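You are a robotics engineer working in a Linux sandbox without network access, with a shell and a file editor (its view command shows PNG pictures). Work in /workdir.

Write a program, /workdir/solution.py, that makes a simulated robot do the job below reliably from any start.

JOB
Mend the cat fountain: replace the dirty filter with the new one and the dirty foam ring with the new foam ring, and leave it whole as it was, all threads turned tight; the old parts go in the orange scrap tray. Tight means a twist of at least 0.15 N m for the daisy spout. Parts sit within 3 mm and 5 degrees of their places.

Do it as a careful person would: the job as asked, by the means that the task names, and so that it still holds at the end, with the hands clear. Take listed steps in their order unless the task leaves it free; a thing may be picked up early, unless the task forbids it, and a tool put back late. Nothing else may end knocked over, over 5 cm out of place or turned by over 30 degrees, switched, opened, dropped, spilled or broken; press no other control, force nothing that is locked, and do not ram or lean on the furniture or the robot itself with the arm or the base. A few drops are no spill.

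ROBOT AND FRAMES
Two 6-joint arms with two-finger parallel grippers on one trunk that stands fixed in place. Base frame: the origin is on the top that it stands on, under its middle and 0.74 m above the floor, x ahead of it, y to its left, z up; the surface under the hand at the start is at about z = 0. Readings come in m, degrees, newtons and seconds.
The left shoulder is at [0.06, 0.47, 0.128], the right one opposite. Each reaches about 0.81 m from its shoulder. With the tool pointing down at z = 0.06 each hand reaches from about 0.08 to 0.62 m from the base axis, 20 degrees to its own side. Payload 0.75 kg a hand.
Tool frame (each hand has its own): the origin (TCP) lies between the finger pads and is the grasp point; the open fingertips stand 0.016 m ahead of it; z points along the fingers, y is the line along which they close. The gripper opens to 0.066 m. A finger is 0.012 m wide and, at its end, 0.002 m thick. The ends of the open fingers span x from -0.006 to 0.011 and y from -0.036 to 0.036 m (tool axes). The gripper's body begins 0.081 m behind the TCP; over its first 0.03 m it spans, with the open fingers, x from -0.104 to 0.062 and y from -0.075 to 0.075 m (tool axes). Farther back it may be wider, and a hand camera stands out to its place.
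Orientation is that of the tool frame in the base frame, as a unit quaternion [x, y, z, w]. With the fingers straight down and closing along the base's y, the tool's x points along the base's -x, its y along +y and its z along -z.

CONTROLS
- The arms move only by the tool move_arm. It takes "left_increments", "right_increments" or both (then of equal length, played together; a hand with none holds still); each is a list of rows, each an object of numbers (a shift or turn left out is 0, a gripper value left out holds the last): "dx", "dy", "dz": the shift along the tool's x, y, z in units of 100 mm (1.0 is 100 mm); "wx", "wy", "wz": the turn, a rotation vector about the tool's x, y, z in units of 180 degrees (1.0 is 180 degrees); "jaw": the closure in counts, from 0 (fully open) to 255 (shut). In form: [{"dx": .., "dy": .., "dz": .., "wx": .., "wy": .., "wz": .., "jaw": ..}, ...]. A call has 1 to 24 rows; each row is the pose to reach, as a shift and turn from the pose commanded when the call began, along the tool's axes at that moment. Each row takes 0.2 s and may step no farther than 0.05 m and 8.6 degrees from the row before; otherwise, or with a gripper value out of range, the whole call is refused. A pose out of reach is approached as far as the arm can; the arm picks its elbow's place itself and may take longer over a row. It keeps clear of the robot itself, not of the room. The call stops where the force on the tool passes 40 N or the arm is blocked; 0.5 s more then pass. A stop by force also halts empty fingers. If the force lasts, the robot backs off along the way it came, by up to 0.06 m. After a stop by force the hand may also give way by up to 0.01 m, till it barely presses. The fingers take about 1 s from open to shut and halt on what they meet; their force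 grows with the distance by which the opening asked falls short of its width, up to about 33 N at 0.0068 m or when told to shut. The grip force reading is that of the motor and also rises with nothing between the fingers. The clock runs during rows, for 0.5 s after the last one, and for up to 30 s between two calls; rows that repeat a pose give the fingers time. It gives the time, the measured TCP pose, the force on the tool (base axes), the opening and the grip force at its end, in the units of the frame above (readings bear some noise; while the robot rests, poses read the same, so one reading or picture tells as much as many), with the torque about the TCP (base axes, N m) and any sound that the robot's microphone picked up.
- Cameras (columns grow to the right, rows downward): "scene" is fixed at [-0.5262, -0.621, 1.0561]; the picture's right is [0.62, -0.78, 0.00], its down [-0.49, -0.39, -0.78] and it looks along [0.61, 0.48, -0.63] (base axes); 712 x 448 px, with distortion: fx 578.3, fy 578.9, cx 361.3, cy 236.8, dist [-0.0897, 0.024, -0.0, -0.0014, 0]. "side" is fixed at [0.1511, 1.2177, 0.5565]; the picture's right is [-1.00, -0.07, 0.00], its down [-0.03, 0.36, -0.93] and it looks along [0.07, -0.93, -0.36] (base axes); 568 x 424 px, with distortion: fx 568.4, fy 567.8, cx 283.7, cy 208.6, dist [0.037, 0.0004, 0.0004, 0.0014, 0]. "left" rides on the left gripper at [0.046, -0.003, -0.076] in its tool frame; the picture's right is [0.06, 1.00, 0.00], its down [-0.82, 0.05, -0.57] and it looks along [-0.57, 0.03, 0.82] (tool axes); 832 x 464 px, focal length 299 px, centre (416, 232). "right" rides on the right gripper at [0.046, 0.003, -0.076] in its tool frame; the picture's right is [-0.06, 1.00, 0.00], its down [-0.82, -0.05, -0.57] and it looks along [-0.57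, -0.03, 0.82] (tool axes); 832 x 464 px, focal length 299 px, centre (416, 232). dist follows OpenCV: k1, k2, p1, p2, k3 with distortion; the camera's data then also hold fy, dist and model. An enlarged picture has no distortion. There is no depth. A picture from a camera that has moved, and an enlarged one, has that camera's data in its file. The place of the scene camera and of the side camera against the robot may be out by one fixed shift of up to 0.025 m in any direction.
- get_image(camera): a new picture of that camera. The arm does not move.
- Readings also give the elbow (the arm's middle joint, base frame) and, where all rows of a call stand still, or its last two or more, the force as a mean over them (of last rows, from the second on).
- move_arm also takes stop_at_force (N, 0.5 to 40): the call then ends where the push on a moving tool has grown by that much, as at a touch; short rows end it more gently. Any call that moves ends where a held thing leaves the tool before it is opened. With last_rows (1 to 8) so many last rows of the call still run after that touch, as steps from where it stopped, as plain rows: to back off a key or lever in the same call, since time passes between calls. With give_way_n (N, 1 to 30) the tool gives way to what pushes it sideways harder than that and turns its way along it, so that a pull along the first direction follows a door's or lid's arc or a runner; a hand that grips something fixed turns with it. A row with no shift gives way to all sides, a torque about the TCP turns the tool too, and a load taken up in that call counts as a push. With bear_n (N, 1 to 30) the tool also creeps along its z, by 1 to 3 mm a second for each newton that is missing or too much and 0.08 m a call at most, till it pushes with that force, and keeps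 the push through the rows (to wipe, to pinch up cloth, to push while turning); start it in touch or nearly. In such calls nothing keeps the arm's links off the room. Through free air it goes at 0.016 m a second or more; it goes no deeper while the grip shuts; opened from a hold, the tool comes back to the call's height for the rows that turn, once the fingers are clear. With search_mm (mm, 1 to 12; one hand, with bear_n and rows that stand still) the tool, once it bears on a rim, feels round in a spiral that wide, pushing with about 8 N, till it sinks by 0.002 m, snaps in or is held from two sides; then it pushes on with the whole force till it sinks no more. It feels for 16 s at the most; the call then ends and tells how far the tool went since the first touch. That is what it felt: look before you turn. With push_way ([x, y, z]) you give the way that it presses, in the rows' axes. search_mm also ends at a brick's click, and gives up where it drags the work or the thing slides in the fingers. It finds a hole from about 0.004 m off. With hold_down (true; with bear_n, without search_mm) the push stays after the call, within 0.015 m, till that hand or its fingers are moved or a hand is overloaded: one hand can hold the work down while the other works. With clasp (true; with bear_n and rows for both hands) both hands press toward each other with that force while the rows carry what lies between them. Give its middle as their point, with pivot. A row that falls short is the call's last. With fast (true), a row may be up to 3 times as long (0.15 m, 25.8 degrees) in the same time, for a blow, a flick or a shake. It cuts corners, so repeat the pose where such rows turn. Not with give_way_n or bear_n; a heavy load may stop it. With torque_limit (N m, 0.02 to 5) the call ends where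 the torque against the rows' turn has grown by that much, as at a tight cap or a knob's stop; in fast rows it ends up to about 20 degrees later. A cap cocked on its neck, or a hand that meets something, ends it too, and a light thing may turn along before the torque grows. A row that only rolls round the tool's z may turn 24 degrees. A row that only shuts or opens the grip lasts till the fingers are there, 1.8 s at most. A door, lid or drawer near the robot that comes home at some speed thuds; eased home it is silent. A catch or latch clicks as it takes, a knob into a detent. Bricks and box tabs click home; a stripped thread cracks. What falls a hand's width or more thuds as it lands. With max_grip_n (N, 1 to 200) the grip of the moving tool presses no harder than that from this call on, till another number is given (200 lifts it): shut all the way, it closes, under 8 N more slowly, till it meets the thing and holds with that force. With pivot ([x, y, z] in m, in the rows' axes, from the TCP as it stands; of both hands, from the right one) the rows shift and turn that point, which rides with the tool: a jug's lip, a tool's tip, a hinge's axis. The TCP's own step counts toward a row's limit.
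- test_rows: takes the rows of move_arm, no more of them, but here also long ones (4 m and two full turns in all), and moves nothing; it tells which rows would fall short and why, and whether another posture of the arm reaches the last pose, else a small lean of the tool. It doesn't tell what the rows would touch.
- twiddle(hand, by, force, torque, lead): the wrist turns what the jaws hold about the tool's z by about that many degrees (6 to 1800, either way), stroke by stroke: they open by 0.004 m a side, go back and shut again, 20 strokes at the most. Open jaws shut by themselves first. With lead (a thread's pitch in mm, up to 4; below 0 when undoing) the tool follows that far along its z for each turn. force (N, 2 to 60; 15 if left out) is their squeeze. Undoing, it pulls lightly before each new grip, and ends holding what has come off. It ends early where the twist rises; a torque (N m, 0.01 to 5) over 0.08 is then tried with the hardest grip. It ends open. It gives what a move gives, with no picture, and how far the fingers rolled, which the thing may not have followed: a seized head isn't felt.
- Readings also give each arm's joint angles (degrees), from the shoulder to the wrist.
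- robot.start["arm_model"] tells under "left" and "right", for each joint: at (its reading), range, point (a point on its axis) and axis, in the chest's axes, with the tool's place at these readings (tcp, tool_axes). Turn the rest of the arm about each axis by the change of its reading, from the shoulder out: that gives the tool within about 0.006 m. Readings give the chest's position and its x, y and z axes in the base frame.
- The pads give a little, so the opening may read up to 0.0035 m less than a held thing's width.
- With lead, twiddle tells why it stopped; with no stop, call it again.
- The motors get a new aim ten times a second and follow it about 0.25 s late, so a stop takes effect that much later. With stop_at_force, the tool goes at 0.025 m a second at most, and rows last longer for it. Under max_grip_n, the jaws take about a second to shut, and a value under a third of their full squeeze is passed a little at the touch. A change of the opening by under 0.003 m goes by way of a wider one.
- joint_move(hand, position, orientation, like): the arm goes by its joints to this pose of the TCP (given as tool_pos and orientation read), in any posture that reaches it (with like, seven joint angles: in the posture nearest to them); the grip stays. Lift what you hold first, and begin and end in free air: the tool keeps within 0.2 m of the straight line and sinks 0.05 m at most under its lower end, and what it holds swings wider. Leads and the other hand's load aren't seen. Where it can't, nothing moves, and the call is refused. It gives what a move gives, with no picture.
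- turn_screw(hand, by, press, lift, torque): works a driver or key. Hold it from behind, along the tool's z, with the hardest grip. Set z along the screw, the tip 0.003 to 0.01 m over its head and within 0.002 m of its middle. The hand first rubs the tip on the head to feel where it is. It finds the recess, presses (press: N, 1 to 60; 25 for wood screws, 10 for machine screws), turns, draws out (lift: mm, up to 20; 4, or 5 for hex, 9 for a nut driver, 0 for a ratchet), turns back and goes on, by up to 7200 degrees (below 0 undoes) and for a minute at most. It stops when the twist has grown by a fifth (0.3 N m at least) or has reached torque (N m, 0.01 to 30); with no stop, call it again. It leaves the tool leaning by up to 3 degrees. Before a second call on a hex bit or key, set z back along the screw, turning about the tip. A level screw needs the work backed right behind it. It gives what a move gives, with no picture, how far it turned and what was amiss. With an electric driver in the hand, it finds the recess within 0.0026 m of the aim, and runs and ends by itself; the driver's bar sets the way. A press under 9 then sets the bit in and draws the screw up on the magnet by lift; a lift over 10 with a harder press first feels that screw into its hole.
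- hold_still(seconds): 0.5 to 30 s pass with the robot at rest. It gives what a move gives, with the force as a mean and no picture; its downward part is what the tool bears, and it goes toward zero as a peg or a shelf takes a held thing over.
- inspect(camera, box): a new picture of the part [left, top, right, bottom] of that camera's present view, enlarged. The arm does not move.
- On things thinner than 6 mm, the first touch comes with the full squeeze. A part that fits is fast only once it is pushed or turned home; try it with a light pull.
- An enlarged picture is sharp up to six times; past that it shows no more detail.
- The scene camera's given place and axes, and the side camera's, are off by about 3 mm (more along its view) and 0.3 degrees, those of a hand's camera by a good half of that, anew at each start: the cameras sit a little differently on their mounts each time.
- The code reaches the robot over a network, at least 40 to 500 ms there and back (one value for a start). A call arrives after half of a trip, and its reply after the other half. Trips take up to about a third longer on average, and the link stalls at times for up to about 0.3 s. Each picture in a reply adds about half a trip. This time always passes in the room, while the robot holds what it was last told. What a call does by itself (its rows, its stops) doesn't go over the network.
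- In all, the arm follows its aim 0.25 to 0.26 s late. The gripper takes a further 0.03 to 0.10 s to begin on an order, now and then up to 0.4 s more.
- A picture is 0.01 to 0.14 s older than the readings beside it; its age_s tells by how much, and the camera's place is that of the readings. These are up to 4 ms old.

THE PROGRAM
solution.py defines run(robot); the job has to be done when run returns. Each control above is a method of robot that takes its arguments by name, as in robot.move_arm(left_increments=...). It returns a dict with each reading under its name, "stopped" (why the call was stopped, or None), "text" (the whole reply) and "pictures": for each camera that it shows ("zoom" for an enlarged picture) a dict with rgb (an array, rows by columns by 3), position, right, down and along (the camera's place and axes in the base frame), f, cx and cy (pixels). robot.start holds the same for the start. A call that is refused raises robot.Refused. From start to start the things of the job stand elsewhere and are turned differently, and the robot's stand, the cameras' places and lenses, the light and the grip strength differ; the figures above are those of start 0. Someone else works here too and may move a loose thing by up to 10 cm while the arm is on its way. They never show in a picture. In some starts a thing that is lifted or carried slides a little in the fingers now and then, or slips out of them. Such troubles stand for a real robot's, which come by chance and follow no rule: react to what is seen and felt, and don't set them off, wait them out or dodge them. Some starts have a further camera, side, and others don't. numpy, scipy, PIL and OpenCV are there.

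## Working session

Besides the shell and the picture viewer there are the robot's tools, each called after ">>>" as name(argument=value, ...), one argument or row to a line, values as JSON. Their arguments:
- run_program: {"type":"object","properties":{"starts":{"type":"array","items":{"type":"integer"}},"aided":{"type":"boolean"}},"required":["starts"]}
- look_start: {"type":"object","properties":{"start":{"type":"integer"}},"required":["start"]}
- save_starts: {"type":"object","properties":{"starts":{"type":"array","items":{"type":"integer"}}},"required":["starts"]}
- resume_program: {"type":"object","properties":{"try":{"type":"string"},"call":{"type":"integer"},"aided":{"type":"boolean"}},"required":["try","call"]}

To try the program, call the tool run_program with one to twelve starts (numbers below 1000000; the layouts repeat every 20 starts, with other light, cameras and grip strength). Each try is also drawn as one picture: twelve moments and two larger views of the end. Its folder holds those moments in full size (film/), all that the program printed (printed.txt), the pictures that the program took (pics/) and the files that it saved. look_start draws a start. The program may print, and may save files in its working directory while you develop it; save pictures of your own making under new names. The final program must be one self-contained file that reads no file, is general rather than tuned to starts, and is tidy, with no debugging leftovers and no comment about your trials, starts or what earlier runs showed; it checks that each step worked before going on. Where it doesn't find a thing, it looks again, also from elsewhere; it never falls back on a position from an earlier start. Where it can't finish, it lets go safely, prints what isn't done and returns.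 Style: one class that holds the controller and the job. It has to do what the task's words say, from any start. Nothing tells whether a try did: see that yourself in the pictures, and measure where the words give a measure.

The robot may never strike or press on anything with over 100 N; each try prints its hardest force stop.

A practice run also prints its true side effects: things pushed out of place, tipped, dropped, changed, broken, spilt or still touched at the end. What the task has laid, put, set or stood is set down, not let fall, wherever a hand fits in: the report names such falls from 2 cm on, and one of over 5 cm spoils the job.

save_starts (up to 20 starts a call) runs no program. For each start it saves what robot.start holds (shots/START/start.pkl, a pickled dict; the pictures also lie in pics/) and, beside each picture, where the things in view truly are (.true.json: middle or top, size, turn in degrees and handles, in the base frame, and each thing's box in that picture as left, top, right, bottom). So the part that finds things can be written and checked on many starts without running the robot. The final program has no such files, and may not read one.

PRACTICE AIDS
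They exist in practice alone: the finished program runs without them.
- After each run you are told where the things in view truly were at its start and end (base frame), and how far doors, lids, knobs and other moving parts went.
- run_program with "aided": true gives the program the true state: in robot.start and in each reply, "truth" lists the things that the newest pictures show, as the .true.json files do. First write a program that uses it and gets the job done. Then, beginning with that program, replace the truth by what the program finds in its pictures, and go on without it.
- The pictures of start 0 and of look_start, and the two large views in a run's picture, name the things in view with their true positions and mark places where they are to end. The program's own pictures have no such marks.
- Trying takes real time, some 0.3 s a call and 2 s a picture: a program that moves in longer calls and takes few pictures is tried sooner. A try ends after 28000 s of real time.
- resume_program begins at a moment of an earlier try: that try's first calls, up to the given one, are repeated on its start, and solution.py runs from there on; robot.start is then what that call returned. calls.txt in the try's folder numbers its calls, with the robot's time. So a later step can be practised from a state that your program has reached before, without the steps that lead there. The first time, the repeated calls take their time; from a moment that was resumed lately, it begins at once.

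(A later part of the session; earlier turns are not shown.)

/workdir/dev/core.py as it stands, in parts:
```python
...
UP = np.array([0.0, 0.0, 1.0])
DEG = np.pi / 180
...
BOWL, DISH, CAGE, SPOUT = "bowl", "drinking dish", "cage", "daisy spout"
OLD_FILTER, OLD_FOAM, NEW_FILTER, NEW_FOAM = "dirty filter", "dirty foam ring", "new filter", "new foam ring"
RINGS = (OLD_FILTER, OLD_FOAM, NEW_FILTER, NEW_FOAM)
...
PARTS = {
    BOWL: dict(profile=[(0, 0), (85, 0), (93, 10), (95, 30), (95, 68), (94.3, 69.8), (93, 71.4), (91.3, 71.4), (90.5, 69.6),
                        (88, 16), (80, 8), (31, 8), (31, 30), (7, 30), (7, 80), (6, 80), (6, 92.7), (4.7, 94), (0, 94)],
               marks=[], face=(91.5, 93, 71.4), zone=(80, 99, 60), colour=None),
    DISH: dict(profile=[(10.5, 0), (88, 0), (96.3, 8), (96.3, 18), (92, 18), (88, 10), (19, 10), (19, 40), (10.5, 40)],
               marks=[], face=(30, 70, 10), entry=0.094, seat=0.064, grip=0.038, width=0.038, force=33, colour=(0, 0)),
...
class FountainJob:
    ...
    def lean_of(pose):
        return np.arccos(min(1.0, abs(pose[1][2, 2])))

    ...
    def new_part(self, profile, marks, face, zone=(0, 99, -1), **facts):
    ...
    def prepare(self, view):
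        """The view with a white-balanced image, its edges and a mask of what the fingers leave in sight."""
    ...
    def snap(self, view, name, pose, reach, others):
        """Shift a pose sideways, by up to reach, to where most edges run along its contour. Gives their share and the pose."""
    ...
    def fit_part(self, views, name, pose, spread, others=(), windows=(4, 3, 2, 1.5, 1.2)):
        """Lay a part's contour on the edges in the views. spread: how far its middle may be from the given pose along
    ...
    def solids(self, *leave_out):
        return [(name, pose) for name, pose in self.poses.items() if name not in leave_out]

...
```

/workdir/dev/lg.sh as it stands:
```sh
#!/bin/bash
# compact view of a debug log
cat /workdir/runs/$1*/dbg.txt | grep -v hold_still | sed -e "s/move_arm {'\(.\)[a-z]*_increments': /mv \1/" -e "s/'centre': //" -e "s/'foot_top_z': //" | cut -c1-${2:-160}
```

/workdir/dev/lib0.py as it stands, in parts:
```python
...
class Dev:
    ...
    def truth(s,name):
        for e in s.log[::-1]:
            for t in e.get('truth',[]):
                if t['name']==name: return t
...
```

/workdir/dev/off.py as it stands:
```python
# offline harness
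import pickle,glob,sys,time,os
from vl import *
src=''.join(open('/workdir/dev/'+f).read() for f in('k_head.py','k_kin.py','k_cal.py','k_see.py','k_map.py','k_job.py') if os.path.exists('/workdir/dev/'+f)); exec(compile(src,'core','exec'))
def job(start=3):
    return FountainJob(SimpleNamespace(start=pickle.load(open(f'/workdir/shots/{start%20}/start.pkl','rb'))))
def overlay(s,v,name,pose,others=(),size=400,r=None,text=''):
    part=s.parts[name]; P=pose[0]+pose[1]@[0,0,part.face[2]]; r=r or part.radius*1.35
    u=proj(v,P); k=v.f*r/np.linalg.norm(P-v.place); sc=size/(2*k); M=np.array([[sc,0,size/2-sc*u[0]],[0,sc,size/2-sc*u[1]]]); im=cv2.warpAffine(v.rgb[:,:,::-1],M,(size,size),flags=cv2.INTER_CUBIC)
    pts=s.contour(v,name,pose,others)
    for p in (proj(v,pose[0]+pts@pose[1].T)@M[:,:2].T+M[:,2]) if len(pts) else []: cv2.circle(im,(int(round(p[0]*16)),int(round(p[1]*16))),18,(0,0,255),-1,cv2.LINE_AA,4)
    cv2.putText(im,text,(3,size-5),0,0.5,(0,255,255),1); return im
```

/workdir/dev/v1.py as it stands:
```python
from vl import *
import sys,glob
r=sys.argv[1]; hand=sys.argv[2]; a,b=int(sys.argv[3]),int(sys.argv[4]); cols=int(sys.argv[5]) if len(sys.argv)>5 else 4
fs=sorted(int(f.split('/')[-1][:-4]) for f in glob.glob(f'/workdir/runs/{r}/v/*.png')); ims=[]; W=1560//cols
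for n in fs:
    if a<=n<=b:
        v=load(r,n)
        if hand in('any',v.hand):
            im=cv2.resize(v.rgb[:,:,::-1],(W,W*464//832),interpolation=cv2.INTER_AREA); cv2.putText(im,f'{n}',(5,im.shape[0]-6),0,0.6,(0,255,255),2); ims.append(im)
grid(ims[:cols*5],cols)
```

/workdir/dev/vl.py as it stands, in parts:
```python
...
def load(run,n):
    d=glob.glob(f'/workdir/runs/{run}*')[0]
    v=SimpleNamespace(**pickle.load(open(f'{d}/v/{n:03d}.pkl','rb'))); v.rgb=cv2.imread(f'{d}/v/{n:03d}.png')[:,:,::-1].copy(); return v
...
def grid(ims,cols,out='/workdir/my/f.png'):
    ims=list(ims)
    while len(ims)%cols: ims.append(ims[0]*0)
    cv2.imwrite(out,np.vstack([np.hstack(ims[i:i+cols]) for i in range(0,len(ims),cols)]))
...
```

View /workdir/my/f.png

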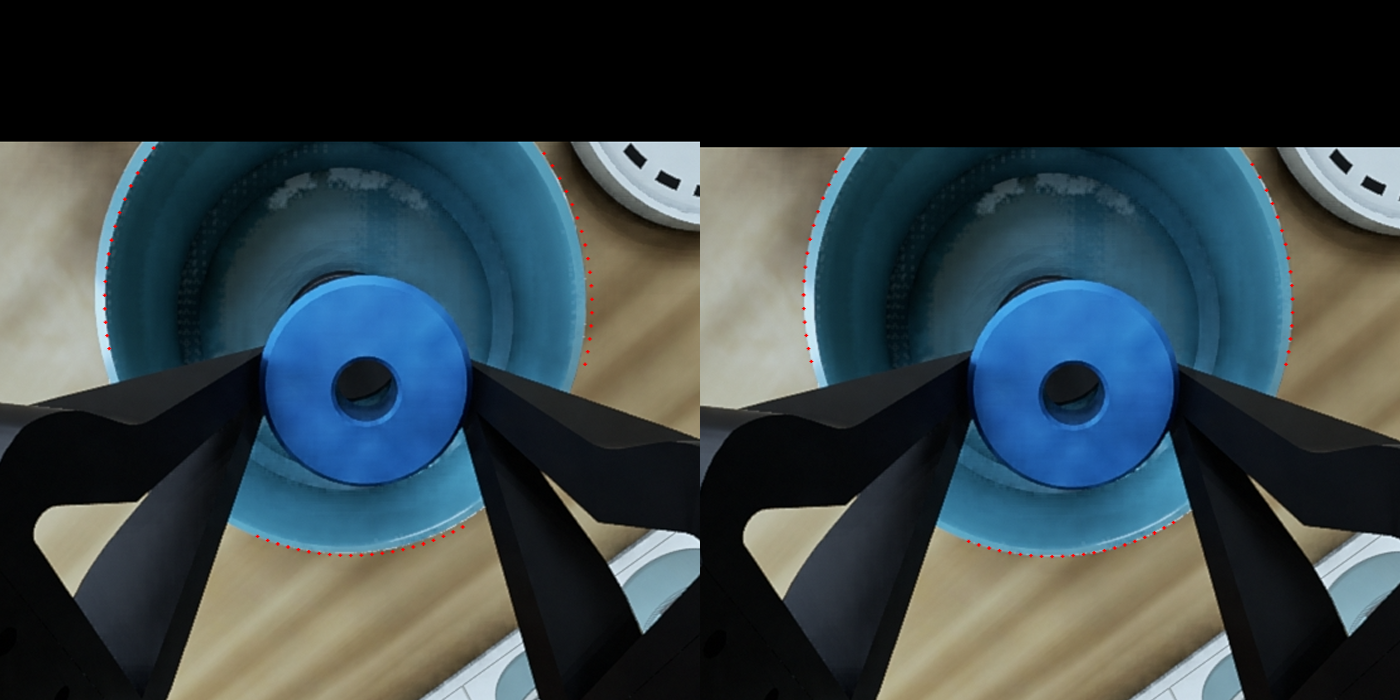

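```bash
cd /workdir/dev && cat > t5.py <<'E'
from off import *
s=job(17); d=pickle.load(open('/workdir/runs/022_start17/ck654.pkl','rb')); d.pop('state'); s.__dict__.update(d)
v=s.prepare(load('022_start17',704))
s.poses[NEW_FOAM]=(np.array([.2953,.1496,.108]),np.eye(3))
pose=(np.array([.2928,.1494,0]),np.eye(3)); oth=s.solids(BOWL)
for k in range(3):
    sn=s.snap(v,BOWL,pose,0.025,oth); pose=sn[1]; print(sn[0],pose[0])
ims=[]
print(v.truth['new foam ring'])
p0=np.array([.2953,.1496,.108]); ray=(p0-v.place); ray/=np.linalg.norm(ray)
for sh in (0,-0.002,-0.004,-0.006,-0.008,-0.01):
    oth=s.solids(NEW_FOAM)
    sn=s.snap(v,NEW_FOAM,(p0+ray*sh,np.eye(3)),0.008,oth); f=s.fit_part([v],NEW_FOAM,sn[1],[.002,.002,.002,4*DEG],oth)
    print(sh,round(sn[0],2),f.pose[0],round(f.support,2),f.count,np.degrees(s.lean_of(f.pose)))
    if sh in(0,-0.008): ims.append(overlay(s,v,NEW_FOAM,f.pose,oth,size=600))
grid(ims,2)
E
python3 t5.py;  ./lg.sh 022_start17 170 | awk '/^#67[0-9] /,/^#695 /' | head -42
```

```text
0.79426914 [ 0.2869  0.1497 -0.    ]
0.864705 [ 0.2846  0.1493 -0.    ]
0.89340127 [ 0.2842  0.1496 -0.    ]
{'name': 'new foam ring', 'centre': [0.291, 0.152, 0.124], 'size': [0.052, 0.052, 0.018], 'yaw': 177.0, 'tilt': 1, 'foot_top_z': [0.114, 0.133]}
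0 0.72 [0.2953 0.1496 0.108 ] 0.81 78 0.5751497940431638
-0.002 0.66 [0.2941 0.1507 0.1115] 0.79 79 0.33168956672493444
-0.004 0.83 [0.294  0.1508 0.1117] 0.79 79 0.4537210828140621
-0.006 0.81 [0.2941 0.1504 0.1132] 0.86 78 0.6242611618770338
-0.008 0.67 [0.2941 0.1505 0.1133] 0.85 78 0.47381886411208024
-0.01 0.59 [0.2954 0.1505 0.1147] 0.64 78 5.4629269657309285
#670 look left
#671 t=965 mv l2} p [227.6 137.5 138.3] tilt [-11.8 -10. ] yaw 42 F [8.6, -11.0, 1.9] Mz -0.08 gap 65.6 0.0 
#673 look left
  fit new foam ring 2 1 ('sup 0.77 n 177 like 0.98', [240.9, 113.5, 8.0], '1.0')
  ~ see True new foam ring [240.9 113.5   8. ] lean 1.0 err [ 2.9 -1.5 -3. ] true tilt 1 yaw -93.0
#674 t=967 mv l2, 'max_grip_n': 200} p [226.7 138.5 138.1] tilt [-11.8 -10. ] yaw 42 F [7.5, -11.6, 1.0] Mz -0.09 gap 65.6 0.0 
#675 t=970 mv l12} p [245.5 117.2  97.5] tilt [-12.2  -9.7] yaw 42 F [1.7, -0.4, -2.0] Mz -0.06 gap 65.6 0.0 
#676 t=973 mv l8} p [245.  117.   97.8] tilt [-12.6 -10.2] yaw 42 F [-0.6, 0.7, -4.0] Mz 0.0 gap 65.6 0.0 
#677 t=975 mv l8} p [243.9 117.   99.8] tilt [-12.9 -10.2] yaw 42 F [0.3, -0.7, -3.7] Mz 0.02 gap 65.6 0.1 
#679 look left
  fit new foam ring 3 1 ('sup 0.73 n 270 like 0.98', [240.6, 113.5, 7.7], '0.4')
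  ~ see True new foam ring [240.6 113.5   7.7] lean 0.4 err [ 2.6 -1.5 -3.3] true tilt 1 yaw -93.0
#680 t=977 mv l2} p [245.2 115.8  96.9] tilt [-12.5 -10.8] yaw 42 F [1.1, -2.0, 6.8] Mz -0.11 gap 65.6 0.0 
#681 t=978 mv l2} p [244.8 116.9  85. ] tilt [-12.7 -10.3] yaw 42 F [1.9, -1.5, 6.9] Mz -0.12 gap 65.6 0.0 
#682 t=979 mv l2} p [243.9 115.9  76.3] tilt [-13.1 -10.2] yaw 42 F [1.0, -2.5, 5.9] Mz -0.14 gap 65.6 0.1 
#683 t=980 mv l2} p [244.7 117.2  67.6] tilt [-12.6 -10.3] yaw 42 F [2.3, -1.3, 6.6] Mz -0.14 gap 65.6 0.1 
#684 t=981 mv l2} p [243.2 116.7  61. ] tilt [-13.  -10.3] yaw 42 F [1.8, -2.2, 6.4] Mz -0.07 gap 65.6 0.0 
#685 t=982 mv l2} p [245.2 116.8  52.7] tilt [-12.9 -10.1] yaw 42 F [2.5, -1.2, 5.5] Mz -0.15 gap 65.6 0.1 
#686 t=983 mv l2} p [244.  117.1  45.4] tilt [-12.8 -10.4] yaw 42 F [2.4, -2.3, 5.4] Mz -0.1 gap 65.6 0.0 
#687 t=984 mv l2} p [244.1 116.5  36.3] tilt [-12.7 -10.4] yaw 42 F [1.3, -2.9, 5.5] Mz -0.13 gap 65.6 0.0 
#688 t=985 mv l2} p [244.2 117.4  30. ] tilt [-12.9 -10.2] yaw 42 F [1.5, -1.2, 6.8] Mz -0.12 gap 65.6 0.0 
  glide True [0.  0.8 1.1]
#689 t=987 mv l2, 'max_grip_n': 15} p [243.7 117.1  28.7] tilt [-12.8 -10.2] yaw 42 F [-0.8, -0.8, 3.8] Mz 0.01 gap 49.6 16.4 
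#690 t=988 mv l3} p [244.2 116.2  43. ] tilt [-12.5 -10.4] yaw 42 F [0.0, 1.6, -8.8] Mz 0.13 gap 49.6 16.2 
#691 t=989 mv l3} p [244.5 116.5  52.4] tilt [-12.6 -10.3] yaw 42 F [0.4, 0.7, -8.2] Mz 0.14 gap 49.6 16.2 
#692 t=990 mv l3} p [243.5 117.4  64.8] tilt [-12.6 -10.3] yaw 42 F [-0.1, 0.7, -10.0] Mz 0.14 gap 49.6 16.7 
#693 t=992 mv l3} p [242.3 117.6  74.9] tilt [-13.1 -10.1] yaw 42 F [-0.9, 0.0, -8.9] Mz 0.07 gap 49.6 15.8 
#694 t=993 mv l3} p [243.5 117.1  87.6] tilt [-12.8 -10.3] yaw 42 F [-0.3, 0.4, -9.1] Mz 0.1 gap 49.6 15.8 
#695 t=994 mv l3} p [244.4 116.   98.8] tilt [-12.8 -10.3] yaw 42 F [-0.7, -0.5, -9.2] Mz 0.12 gap 49.6 15.2 
```

View /workdir/my/f.png

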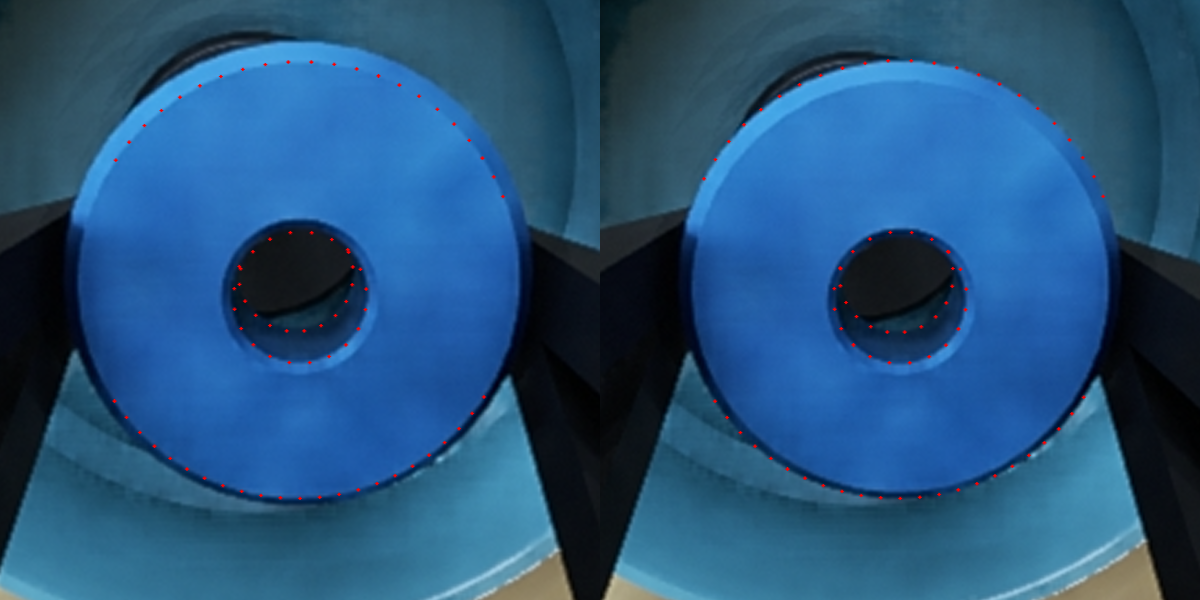

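```bash
cd /workdir/dev && cat > t6.py <<'E'
from off import *
import re,copy
cases=[]
for d in sorted(glob.glob('/workdir/runs/022_start*')):
    n=None
    for l in open(d+'/dbg.txt'):
        m=re.match(r'#(\d+) look',l)
        if m: n=int(m[1])
        m=re.match(r'  ~ held (.*?) \[(.*?)\] lean (\S+) err \[(.*?)\]',l)
        if m and m[1] in RINGS: cases.append((d.split('/')[-1],n,m[1],np.array(m[2].split(),float)/1e3,np.array(m[4].split(),float)))
pickle.dump(cases,open('held_cases.pkl','wb'))
for name in RINGS:
    print(name,' '.join('%.0f'%c[4][2] for c in cases if c[2]==name))
E
python3 t6.py; grep -h LOWER ../runs/022_start{1,4,14,19}/dbg.txt | tr '\n' ' '
```

```text
dirty filter -1 0 -0 -0 -0 -0 0 -0 2 -1 1 0 1 0 -0 -0 -0 -1 0 -1 -0 0 -1 -0 -1 0 -1 2 -1 -1 -0 0 -1 -0 -0 0
dirty foam ring -1 1 -1 -2 -1 -0 -0 -0 -1 -0 -2 -1 -2 -1 -1 -1 -2 -1 -0 0
new filter -1 0 -0 1 10 0 -1 -0 -1 -0 -0 -0 10 -1
new foam ring -5 -6 -1 -0 -6 -6 -1 -2 -1 -2 -1
  LOWER -1.5   LOWER -2.4   LOWER -4.5   LOWER 0.8   LOWER -0.3   LOWER -5.7   LOWER -1.0   LOWER -1.3   LOWER -0.4   LOWER 10.2   LOWER 10.3   LOWER -1.7   LOWER -2.4   LOWER 1.7   LOWER 2.7   LOWER -0.8   LOWER -2.9   LOWER -1.6   LOWER -0.2   LOWER -1.1   LOWER 0.5   LOWER -2.4   LOWER -1.7   LOWER -0.7   LOWER -1.5   LOWER -2.5   LOWER -1.3   LOWER -2.4   LOWER -1.2   LOWER -2.8   LOWER -1.9   LOWER -1.7   LOWER -0.5   LOWER -2.0   LOWER -1.7   LOWER -1.2   LOWER -1.7   LOWER -1.5   LOWER -1.5   LOWER -1.4   LOWER -0.8   LOWER -1.5   LOWER 0.4   LOWER 11.5   LOWER 10.9   LOWER 11.2   LOWER 11.4   LOWER 10.7   LOWER -3.0 
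```

```bash
cd /workdir/dev && for r in 022_start1/ 022_start19; do echo == $r; cat ../runs/$r/dbg.txt | grep -E '^(@|>|  ~|  LOWER|  in_hand|  dashes|  easiest)' | awk '/STEP 8/,0' | grep -vE '^  dashes|^> (rel|appr|pick)' | cut -c1-135 | awk '/slip_on/{p=1} /check_seated/{p=0} p' ; done | head -120
```

```text
== 022_start1/
> slip_on left t=764
  easiest left new foam ring [244. 104.  53.] yaw -55 z [-0.22  0.27 -0.94] crowd 1.75
  ~ held new foam ring [241.3 104.3 108.8] lean 0.2 err [-2.7  1.3 -6.2] true tilt 1 yaw -87.0
  in_hand [-3.2 -0.4 23.8] [19.5 -1.9]
  ~ see True bowl [240.  110.1   0. ] lean 0.0 err [-4.   2.1  0. ] true tilt 0 yaw -40.0
  LOWER -5.7
> slip_on left t=853
  easiest left new filter [242. 108.  67.] yaw -61 z [-0.01  0.02 -1.  ] crowd 0.98
  ~ held new filter [240.1 110.8 106.1] lean 0.7 err [-3.9  2.8  0.1] true tilt 2 yaw -78.0
  in_hand [ 2.8 -0.8 18.9] [ 1.2 -0.3]
  ~ see True bowl [239.8 110.8   0. ] lean 0.0 err [-4.2  2.8  0. ] true tilt 0 yaw -40.0
  LOWER -1.0
> slip_on left t=939
  easiest left cage [239. 111.  83.] yaw 8 z [ 0.01 -0.   -1.  ] crowd 2.72
  ~ held cage [242.9 112.1 110.2] lean 1.2 err [-2.1  3.1  0.2] true tilt 2 yaw -42.0
  in_hand [-0.1 -0.8 47.8] [-0.8  0. ]
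  ~ see True bowl [239.8 110.6   0. ] lean 0.0 err [-4.2  2.6  0. ] true tilt 0 yaw -40.0
  LOWER -1.3
> slip_on left t=1034
  easiest left drinking dish [240. 111. 103.] yaw -16 z [ 0.  0. -1.] crowd 0.00
  ~ held drinking dish [240.9 112.  107.4] lean 0.7 err [-3.1  3.   1.4] true tilt 1 yaw -41.0
  in_hand [-0.1 -0.8 39.4] [-0.1  0.2]
  LOWER -0.4
> slip_on left t=1108
  easiest left daisy spout [241. 111. 145.] yaw -61 z [ 0.   -0.01 -1.  ] crowd 0.00
  ~ held daisy spout [237.  109.6 118.8] lean 0.4 err [-4.   3.6 -1.2] true tilt 1 yaw -159.0
  in_hand [ 0.5 -0.7 52.7] [-0.4  0. ]
  ~ see True bowl [240.2 110.3   0. ] lean 0.0 err [-3.8  2.3  0. ] true tilt 0 yaw -40.0
  LOWER 10.2
  ~ held daisy spout [239.  108.4 120.9] lean 0.1 err [-4.   3.4 -1.1] true tilt 1 yaw -158.0
  in_hand [ 0.5 -0.7 52.5] [-0.3  0. ]
  ~ see True bowl [240.1 110.6   0. ] lean 0.0 err [-3.9  2.6  0. ] true tilt 0 yaw -40.0
  LOWER 10.3
  ~ held daisy spout [239.4 109.4 120.3] lean 0.2 err [-3.6  3.4 -0.7] true tilt 1 yaw -158.0
  in_hand [ 0.6 -0.7 52.5] [-0.3  0. ]
  ~ see True bowl [240.1 110.6   0. ] lean 0.0 err [-3.9  2.6  0. ] true tilt 0 yaw -40.0
  LOWER -1.7
> screw left t=1183
> tighten left t=1363
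== 022_start19
> slip_on left t=601
  easiest left new foam ring [202. -50.  49.] yaw -73 z [-0.01 -0.01 -1.  ] crowd 5.02
  ~ held new foam ring [201.6 -48.9 105.4] lean 0.7 err [ 4.6 -0.9 -0.6] true tilt 0 yaw -121.0
  in_hand [ 1.5 -0.5 18.9] [ 0.8 -0. ]
  ~ see True bowl [200.4 -47.6   0. ] lean 0.0 err [4.4 0.4 0. ] true tilt 0 yaw -109.0
  LOWER -1.4
> slip_on left t=679
  easiest left new filter [202. -52.  66.] yaw -72 z [ 0. -0. -1.] crowd 1.23
  ~ held new filter [201.5 -47.7 104.6] lean 1.2 err [ 4.5 -0.7 -0.4] true tilt 1 yaw -1.0
  in_hand [ 4.6 -0.3 17.9] [ 0.9 -0.2]
  ~ see True bowl [200.5 -47.7   0. ] lean 0.0 err [4.5 0.3 0. ] true tilt 0 yaw -109.0
  LOWER -0.8
> slip_on right t=752
  easiest right cage [201. -48.  83.] yaw 78 z [-0. -0. -1.] crowd 2.72
  ~ held cage [203.  -47.6 109.1] lean 0.2 err [ 5.   0.4 -1.9] true tilt 0 yaw -110.0
  in_hand [ 0.1  0.6 48.3] [-0.   0.1]
  ~ see True bowl [201.1 -48.8   0. ] lean 0.0 err [ 5.1 -0.8  0. ] true tilt 0 yaw -109.0
  LOWER -1.5
> slip_on right t=827
  easiest right drinking dish [199. -49. 102.] yaw -11 z [-0. -0. -1.] crowd 0.00
  ~ held drinking dish [204.2 -49.2 110.3] lean 1.1 err [ 5.2 -1.2  2.3] true tilt 1 yaw -110.0
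  in_hand [-1.5  0.8 37.7] [ 0.1 -0.3]
  LOWER 0.4
> slip_on right t=890
  easiest right daisy spout [202. -49. 146.] yaw 76 z [ 0.    0.01 -1.  ] crowd 0.00
  ~ held daisy spout [199.9 -46.7 118.7] lean 0.4 err [ 3.9 -2.7 -0.3] true tilt 1 yaw 130.0
  in_hand [ 0.1  0.8 53.5] [-0.4  0. ]
  ~ see True bowl [200.8 -49.    0. ] lean 0.0 err [ 4.8 -1.   0. ] true tilt 0 yaw -109.0
  LOWER 11.5
  ~ held daisy spout [201.3 -47.6 120.7] lean 0.1 err [ 4.3 -2.6 -0.3] true tilt 1 yaw 130.0
  in_hand [ 0.   0.7 53.5] [-0.4  0. ]
  ~ see True bowl [200.8 -49.2   0. ] lean 0.0 err [ 4.8 -1.2  0. ] true tilt 0 yaw -109.0
  LOWER 10.9
  ~ held daisy spout [200.8 -47.7 121.2] lean 0.2 err [ 3.8 -2.7 -0.8] true tilt 1 yaw 130.0
  in_hand [-0.   0.7 53.5] [-0.4  0. ]
  ~ see True bowl [200.9 -49.2   0. ] lean 0.0 err [ 4.9 -1.2  0. ] true tilt 0 yaw -109.0
  LOWER 11.2
  ~ held daisy spout [200.3 -47.4 122.8] lean 0.2 err [ 4.3 -1.4 -0.2] true tilt 1 yaw 131.0
  in_hand [ 0.   0.7 53.5] [-0.4  0. ]
  ~ see True bowl [200.7 -49.2   0. ] lean 0.0 err [ 4.7 -1.2  0. ] true tilt 0 yaw -109.0
  LOWER 11.4
  ~ held daisy spout [200.3 -47.4 121. ] lean 0.3 err [ 4.3 -1.4 -1. ] true tilt 1 yaw 131.0
  in_hand [-0.   0.7 53.5] [-0.4  0. ]
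  ~ see True bowl [200.7 -49.    0. ] lean 0.0 err [ 4.7 -1.   0. ] true tilt 0 yaw -109.0
  LOWER 10.7
  ~ held daisy spout [201.1 -47.5 120. ] lean 0.1 err [ 4.1 -1.5 -0. ] true tilt 2 yaw 131.0
  in_hand [-0.   0.7 53.5] [-0.3  0. ]
  ~ see True bowl [200.8 -49.1   0. ] lean 0.0 err [ 4.8 -1.1  0. ] true tilt 0 yaw -109.0
  LOWER -3.0
> screw right t=983
> tighten right t=1097
```

```bash
cd /workdir/dev && cat >> t6.py <<'E'
import sys
def variant(s,marks):
    s.parts={n:s.new_part(**dict(f,marks=f['marks']+([f['profile'][4]] if marks and n in RINGS else []))) for n,f in PARTS.items()}
for marks in (0,1):
  for name in RINGS:
    out=[]
    for run,n,nm,p,err in cases:
        if nm!=name or abs(err[2])>8: continue
        if nm in(OLD_FILTER,) and len(out)>12: continue
        s=job(int(run.split('start')[1])); ck=sorted(glob.glob(f'/workdir/runs/{run}/ck*.pkl'))[0]; s.arms=pickle.load(open(ck,'rb'))['arms']; variant(s,marks)
        v=s.prepare(load(run+'/',n)); ray=p+UP*.015-v.place; ray/=np.linalg.norm(ray); p0=p+ray*(err[2]/1e3/-ray[2])
        res=[]
        for sh in (-0.009,-0.006,-0.003,0,0.003,0.006,0.009):
            sn=s.snap(v,name,(p0+ray*sh,np.eye(3)),0.008,[]); f=s.fit_part([v],name,sn[1],[.002,.002,.002,4*DEG],[]); res.append((f.support,(f.pose[0][2]-p0[2])*1e3))
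        res.sort(reverse=True); other=[r for r in res if abs(r[1]-res[0][1])>2.5]
        out.append('%.0f(%.2f/%.2f)'%(res[0][1],res[0][0],other[0][0] if other else 0))
    print(marks,name,' '.join(out))
E
time python3 t6.py
```

```text
dirty filter -1 0 -0 -0 -0 -0 0 -0 2 -1 1 0 1 0 -0 -0 -0 -1 0 -1 -0 0 -1 -0 -1 0 -1 2 -1 -1 -0 0 -1 -0 -0 0
dirty foam ring -1 1 -1 -2 -1 -0 -0 -0 -1 -0 -2 -1 -2 -1 -1 -1 -2 -1 -0 0
new filter -1 0 -0 1 10 0 -1 -0 -1 -0 -0 -0 10 -1
new foam ring -5 -6 -1 -0 -6 -6 -1 -2 -1 -2 -1Traceback (most recent call last):
  File "/workdir/dev/t6.py", line 24, in <module>
    v=s.prepare(load(run+'/',n)); ray=p+UP*.015-v.place; ray/=np.linalg.norm(ray); p0=p+ray*(err[2]/1e3/-ray[2])
                ~~~~^^^^^^^^^^^
  File "/workdir/dev/vl.py", line 6, in load
    v=SimpleNamespace(**pickle.load(open(f'{d}/v/{n:03d}.pkl','rb'))); v.rgb=cv2.imread(f'{d}/v/{n:03d}.png')[:,:,::-1].copy(); return v
                                    ~~~~^^^^^^^^^^^^^^^^^^^^^^^^^^^
NotADirectoryError: [Errno 20] Not a directory: '/workdir/runs/022_start0/dbg.txt/v/276.pkl'

real	0m1.152s
user	0m1.183s
sys	0m0.179s
```

```bash
cd /workdir/dev && sed -i "s#d=glob.glob(f'/workdir/runs/{run}\*')\[0\]#d=sorted(glob.glob(f'/workdir/runs/{run}*'))[0]#" vl.py && sed -i "s#load(run+'/',n)#load(run,n)#" t6.py && time python3 t6.py | tail -8
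```

```text
0 dirty filter -1(0.91/0.65) 0(0.82/0.69) -0(0.83/0.70) -0(0.85/0.66) -0(0.82/0.69) -0(0.85/0.68) 0(0.82/0.69) -0(0.82/0.57) 2(0.81/0.57) -1(0.89/0.56) 1(0.90/0.61) -0(0.83/0.56) 1(0.87/0.60)
0 dirty foam ring -1(0.88/0.43) 1(0.91/0.47) -1(0.91/0.58) -2(0.92/0.59) -1(0.91/0.65) -0(0.87/0.57) -1(0.90/0.48) -0(0.88/0.42) -2(0.90/0.64) -0(0.93/0.60) -2(0.86/0.71) -0(0.90/0.49) -1(0.89/0.69) -1(0.91/0.62) -2(0.90/0.61) -1(0.92/0.46) -2(0.92/0.57) -1(0.91/0.30) -0(0.91/0.53) 0(0.95/0.48)
0 new filter -1(0.85/0.64) 0(0.85/0.61) -0(0.87/0.52) 1(0.84/0.60) -0(0.88/0.61) -1(0.82/0.61) -0(0.91/0.59) -1(0.87/0.63) -0(0.88/0.63) -0(0.88/0.58) -1(0.88/0.64) -1(0.82/0.79)
0 new foam ring -4(0.86/0.84) -6(0.87/0.87) -1(0.89/0.58) -0(0.85/0.59) -6(0.83/0.81) -1(0.85/0.81) -1(0.93/0.85) -2(0.93/0.61) -1(0.91/0.58) -2(0.89/0.64) -1(0.89/0.61)
1 dirty filter -1(0.86/0.68) 1(0.81/0.72) 0(0.79/0.73) 0(0.83/0.72) 0(0.79/0.73) 0(0.83/0.72) 1(0.81/0.71) -0(0.83/0.60) 2(0.83/0.60) -1(0.89/0.62) 1(0.90/0.62) 0(0.83/0.62) 1(0.86/0.63)
1 dirty foam ring -1(0.86/0.34) 1(0.89/0.41) -0(0.84/0.53) -2(0.84/0.38) -1(0.85/0.39) -0(0.87/0.54) -1(0.89/0.38) -0(0.85/0.34) -1(0.83/0.56) 0(0.87/0.49) -2(0.82/0.35) -0(0.84/0.50) -1(0.86/0.45) -1(0.90/0.55) -1(0.86/0.46) -0(0.88/0.47) -1(0.88/0.48) -1(0.91/0.47) -0(0.91/0.51) 0(0.95/0.41)
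1 new filter -1(0.83/0.53) 1(0.82/0.51) 0(0.79/0.49) 2(0.82/0.49) 0(0.76/0.56) -0(0.81/0.50) 0(0.85/0.50) -1(0.88/0.55) -0(0.87/0.52) 0(0.82/0.48) -0(0.84/0.56) -1(0.81/0.60)
1 new foam ring 1(0.88/0.68) -1(0.87/0.63) -1(0.86/0.55) -0(0.82/0.50) -1(0.81/0.64) -1(0.84/0.67) -1(0.93/0.59) -2(0.88/0.42) -0(0.91/0.59) -1(0.85/0.56) -1(0.84/0.59)
real	0m34.441s
user	0m33.227s
sys	0m1.050s
```

```bash
cd /workdir/dev && for r in 023_start8 024_start16; do echo == $r; ./lg.sh $r 230 | grep -E '^(@|  ~|  easiest|  glide)' | sed -e 's/bowl //' -e 's/, /,/g' | head -22; done
```

```text
== 023_start8
  easiest left new foam ring [97. 82. 43.] yaw 65 z [ 0.02 -0.29 -0.96] crowd 0.37
  ~ see True new foam ring [98.3 78.5 33.1] lean 6.6 err [-1.7  0.5  3.1] true tilt 6 yaw -93.0
  easiest left new foam ring [98. 83. 54.] yaw 65 z [-0.03 -0.31 -0.95] crowd 0.07
  ~ see True new foam ring [98.5 78.1 33.2] lean 7.8 err [-1.5  0.1  3.2] true tilt 6 yaw -93.0
  ~ see True new foam ring [98.5 78.1 33.3] lean 7.8 err [-1.5  0.1  3.3] true tilt 6 yaw -93.0
  glide True [ 0.7 -0.4 -0.5]
@  open [0.191,0.098,0.047] 0 -58.0 ring [0.1,0.078,0.043] 6 -93.0 rel r 93 z 43 tcp [98.7 82.9 53.9] F [-0.3,-2.0,6.6] M [0.34,-0.01,-0.07] gap 66.1
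@  shut [0.193,0.095,0.047] 0 -64.0 ring [0.101,0.083,0.044] 6 -98.0 rel r 93 z 44 tcp [99.3 84.4 51. ] F [-2.8,2.5,0.1] M [-0.33,-0.8,-0.2] gap 50.4
  glide True [-0.4  0.4 -0.8]
@  up 2 [0.194,0.095,0.047] 0 -65.0 ring [0.102,0.085,0.044] 7 -100.0 rel r 93 z 44 tcp [98.9 84.8 52.2] F [-4.7,-4.4,-8.9] M [-0.47,-0.64,-0.03] gap 50.4
  glide True [-0.6  0.8  0.2]
@  up 4 [0.194,0.095,0.047] 0 -65.0 ring [0.102,0.086,0.045] 7 -100.0 rel r 92 z 45 tcp [98.7 85.1 55.2] F [-0.1,-2.2,-9.2] M [-0.12,-0.18,-0.25] gap 50.4
  glide True [-0.3  0.8  0.4]
@  up 6 [0.195,0.095,0.047] 0 -65.0 ring [0.102,0.085,0.046] 7 -99.0 rel r 94 z 46 tcp [99.  85.1 57.4] F [-3.6,-4.4,-5.8] M [0.04,-0.93,-0.33] gap 50.4
  glide True [ 0.6  0.2 -0. ]
@  up 8 [0.195,0.095,0.047] 0 -64.0 ring [0.103,0.084,0.047] 7 -99.0 rel r 93 z 47 tcp [99.8 84.5 59. ] F [-6.2,3.7,-10.1] M [-0.42,-0.67,-0.03] gap 50.4
@  held [0.197,0.093,0.047] 0 -64.0 ring [0.104,0.082,0.052] 7 -99.0 rel r 94 z 52 tcp [100.8  82.1  62.7] F [-3.8,-2.4,-2.3] M [-0.33,-0.49,0.13] gap 50.4
@  held [0.197,0.092,0.047] 0 -64.0 ring [0.104,0.081,0.056] 7 -99.0 rel r 94 z 56 tcp [101.6  81.6  64. ] F [-0.8,-0.3,-0.4] M [0.03,0.14,-0.34] gap 50.2
@  held [0.198,0.093,0.047] 0 -64.0 ring [0.104,0.081,0.059] 6 -98.0 rel r 95 z 59 tcp [101.5  81.2  65.7] F [0.1,-0.4,-2.9] M [0.01,0.22,0.4] gap 50.2
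@  wiggle 0 8 [0.197,0.094,0.047] 0 -64.0 ring [0.103,0.083,0.059] 6 -99.0 rel r 95 z 59 tcp [100.4  81.7  61.6] F [1.9,-12.3,-0.7] M [0.48,0.1,-0.3] gap 50.7
@  wiggle 0 -8 [0.199,0.095,0.049] 1 -68.0 ring [0.105,0.09,0.064] 4 -102.0 rel r 94 z 62 tcp [101.3  84.5  57.9] F [-3.3,13.9,-0.8] M [-0.14,-0.46,0.72] gap 48.0
@  wiggle 0 8 [0.197,0.1,0.047] 0 -66.0 ring [0.103,0.092,0.061] 6 -100.0 rel r 94 z 61 tcp [100.1  85.9  53.3] F [4.3,-13.4,-9.2] M [-0.01,-0.07,-0.48] gap 47.9
== 024_start16
  easiest left new foam ring [205. 111.  21.] yaw -114 z [-0.11 -0.18 -0.98] crowd 13.55
  ~ see True new foam ring [199.9 113.8   4.4] lean 2.3 err [ 0.9 -1.2  1.4] true tilt 7 yaw -77.0
  easiest left new foam ring [201. 112.  25.] yaw -54 z [ 0.  0. -1.] crowd 6.12
  ~ see True new foam ring [202.  114.7   6.6] lean 6.5 err [ 3.  -0.3  3.6] true tilt 7 yaw -77.0
  ~ see True new foam ring [201.8 115.    7.1] lean 7.5 err [2.8 0.  4.1] true tilt 7 yaw -77.0
  glide True [-0.5  0.1 -0. ]
@  open [0.247,0.19,0.047] 0 -54.0 ring [0.199,0.115,0.017] 7 -77.0 rel r 89 z 17 tcp [201.4 112.6  28. ] F [0.9,-0.1,5.5] M [0.34,0.09,-0.07] gap 66.0
@  shut [0.245,0.188,0.047] 0 -52.0 ring [0.2,0.111,0.017] 7 -75.0 rel r 89 z 17 tcp [200.9 112.8  24.4] F [-2.9,-4.6,7.1] M [0.5,-0.64,-0.37] gap 52.0
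  glide True [ 0.1  1.1 -0.9]
@  up 2 [0.244,0.187,0.048] 1 -50.0 ring [0.202,0.108,0.019] 7 -72.0 rel r 89 z 18 tcp [201.  113.9  25.5] F [-0.6,2.1,-8.7] M [-0.02,-0.51,-0.43] gap 50.9
  glide True [-2.   0.1  0.3]
@  up 4 [0.266,0.167,0.047] 0 -53.0 ring [0.221,0.09,0.017] 7 -75.0 rel r 89 z 17 tcp [198.9 112.9  28.7] F [3.0,-9.4,-2.0] M [0.16,-0.05,0.09] gap 12.3
  glide True [-0.8 -0.5  0. ]
@  up 6 [0.268,0.167,0.048] 0 -52.0 ring [0.222,0.09,0.018] 7 -75.0 rel r 90 z 17 tcp [200.1 112.3  30.4] F [-5.6,7.4,0.1] M [-0.21,-0.21,-0.02] gap 12.2
  glide True [-0.4 -0.8 -0.7]
@  up 8 [0.268,0.167,0.048] 1 -52.0 ring [0.222,0.09,0.02] 6 -75.0 rel r 90 z 19 tcp [200.5 112.   31.7] F [-1.7,0.1,-12.2] M [-0.27,-0.26,-0.03] gap 11.8
@  held [0.269,0.167,0.05] 2 -52.0 ring [0.224,0.089,0.022] 6 -74.0 rel r 90 z 19 tcp [202.  111.   34.4] F [0.3,-2.8,-8.7] M [-0.12,-0.12,0.0] gap 12.0
@  held [0.27,0.167,0.05] 2 -51.0 ring [0.225,0.089,0.024] 5 -74.0 rel r 90 z 21 tcp [202.5 110.7  35.8] F [0.3,-3.0,-9.3] M [-0.13,-0.08,0.02] gap 12.0
@  held [0.27,0.167,0.051] 3 -51.0 ring [0.225,0.088,0.025] 5 -74.0 rel r 91 z 21 tcp [202.9 110.6  36.8] F [0.9,-2.0,-7.9] M [-0.06,-0.06,0.05] gap 11.9
@  wiggle 0 8 [0.269,0.166,0.049] 1 -52.0 ring [0.224,0.089,0.02] 6 -74.0 rel r 89 z 18 tcp [202.6 111.9  32.9] F [4.3,-13.1,-0.9] M [1.09,-0.82,-0.02] gap 13.1
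@  wiggle 0 -8 [0.268,0.167,0.047] 0 -52.0 ring [0.223,0.09,0.017] 8 -74.0 rel r 89 z 17 tcp [199.4 111.5  31. ] F [-4.5,10.4,-2.1] M [-0.64,0.28,-0.14] gap 11.8
@  wiggle 0 8 [0.269,0.167,0.047] 0 -52.0 ring [0.224,0.09,0.018] 7 -74.0 rel r 89 z 18 tcp [202.  112.9  33. ] F [0.3,-9.2,6.8] M [0.81,-1.94,0.07] gap 14.1
```

```bash
cd /workdir/dev && ./lg.sh 022_start16 200 | awk '/^#50[0-9] /{p=1} p{print} /^#513 /{exit}' | sed -e 's/, /,/g' | head -30; python3 v1.py 024_start16 left 472 520 3
```

```text
#500 look left
  fit new foam ring 3 1 ('sup 0.77 n 192 like 0.99',[202.3,114.9,7.1],'7.1')
  ~ see True new foam ring [202.3 114.9   7.1] lean 7.1 err [ 3.3 -0.1  4.1] true tilt 7 yaw -76.0
#501 t=723 mv l2} p [204.1 110.9  95.7] tilt [5.2 4.1] yaw -53 F [-0.1,-1.6,4.8] Mz -0.02 gap 65.8 0.1 
#502 t=724 mv l2} p [204.  112.2  84. ] tilt [5.3 4.8] yaw -53 F [1.7,-1.2,5.4] Mz -0.01 gap 65.8 0.0 
#503 t=725 mv l2} p [201.5 112.7  76.7] tilt [5.1 5.1] yaw -53 F [1.1,-0.6,5.3] Mz 0.04 gap 65.8 0.1 
#504 t=726 mv l2} p [201.5 111.7  67.9] tilt [5.  4.9] yaw -53 F [0.1,-2.5,5.7] Mz 0.05 gap 65.8 0.1 
#505 t=727 mv l2} p [202.9 112.3  60. ] tilt [5.1 4.6] yaw -53 F [1.5,-1.6,5.5] Mz 0.05 gap 65.8 0.2 
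#506 t=728 mv l2} p [202.7 112.   51.6] tilt [5.1 4.6] yaw -53 F [1.6,-1.6,5.7] Mz 0.11 gap 65.8 0.0 
#507 t=729 mv l2} p [202.3 111.9  44.1] tilt [5.1 4.6] yaw -53 F [1.2,-3.1,5.9] Mz 0.05 gap 65.8 0.0 
#508 t=730 mv l2} p [201.6 110.7  36.5] tilt [5.1 4.6] yaw -53 F [0.6,-2.1,5.9] Mz 0.04 gap 65.8 0.0 
#509 t=731 mv l2} p [201.3 111.2  28.1] tilt [5.1 4.6] yaw -53 F [1.1,-2.2,5.0] Mz 0.03 gap 65.8 0.1 
  glide True [-0.4 -0.4  0.1]
#510 t=733 mv l2,'max_grip_n': 15} p [200.3 113.4  22.9] tilt [4.9 4.8] yaw -54 F [1.5,-6.8,0.1] Mz -0.59 gap 51.6 13.4 
#511 t=734 mv l3} p [198.4 114.   31.2] tilt [4.6 5.3] yaw -54 F [-0.4,0.2,-11.5] Mz -0.39 gap 50.6 14.5 
#512 t=736 mv l3} p [201.1 111.5  51.3] tilt [5.3 3.7] yaw -54 F [0.3,0.3,3.3] Mz 0.03 gap 28.9 0.0 {'stopped': 'stopped in row 3 (left hand): the held thing left the tool; the commanded pose is now
@ TROUBLE in pick #512 Trouble('the left hand met something (stopped in row 3 (left hand): the held thing left the tool; the commanded pose is now the measured one)')
@ RETRY
#513 t=737 mv l2,'max_grip_n': 200} p [200.7 111.1  51. ] tilt [5.2 3.7] yaw -54 F [-1.8,1.3,-0.2] Mz -0.03 gap 40.7 0.0 
```

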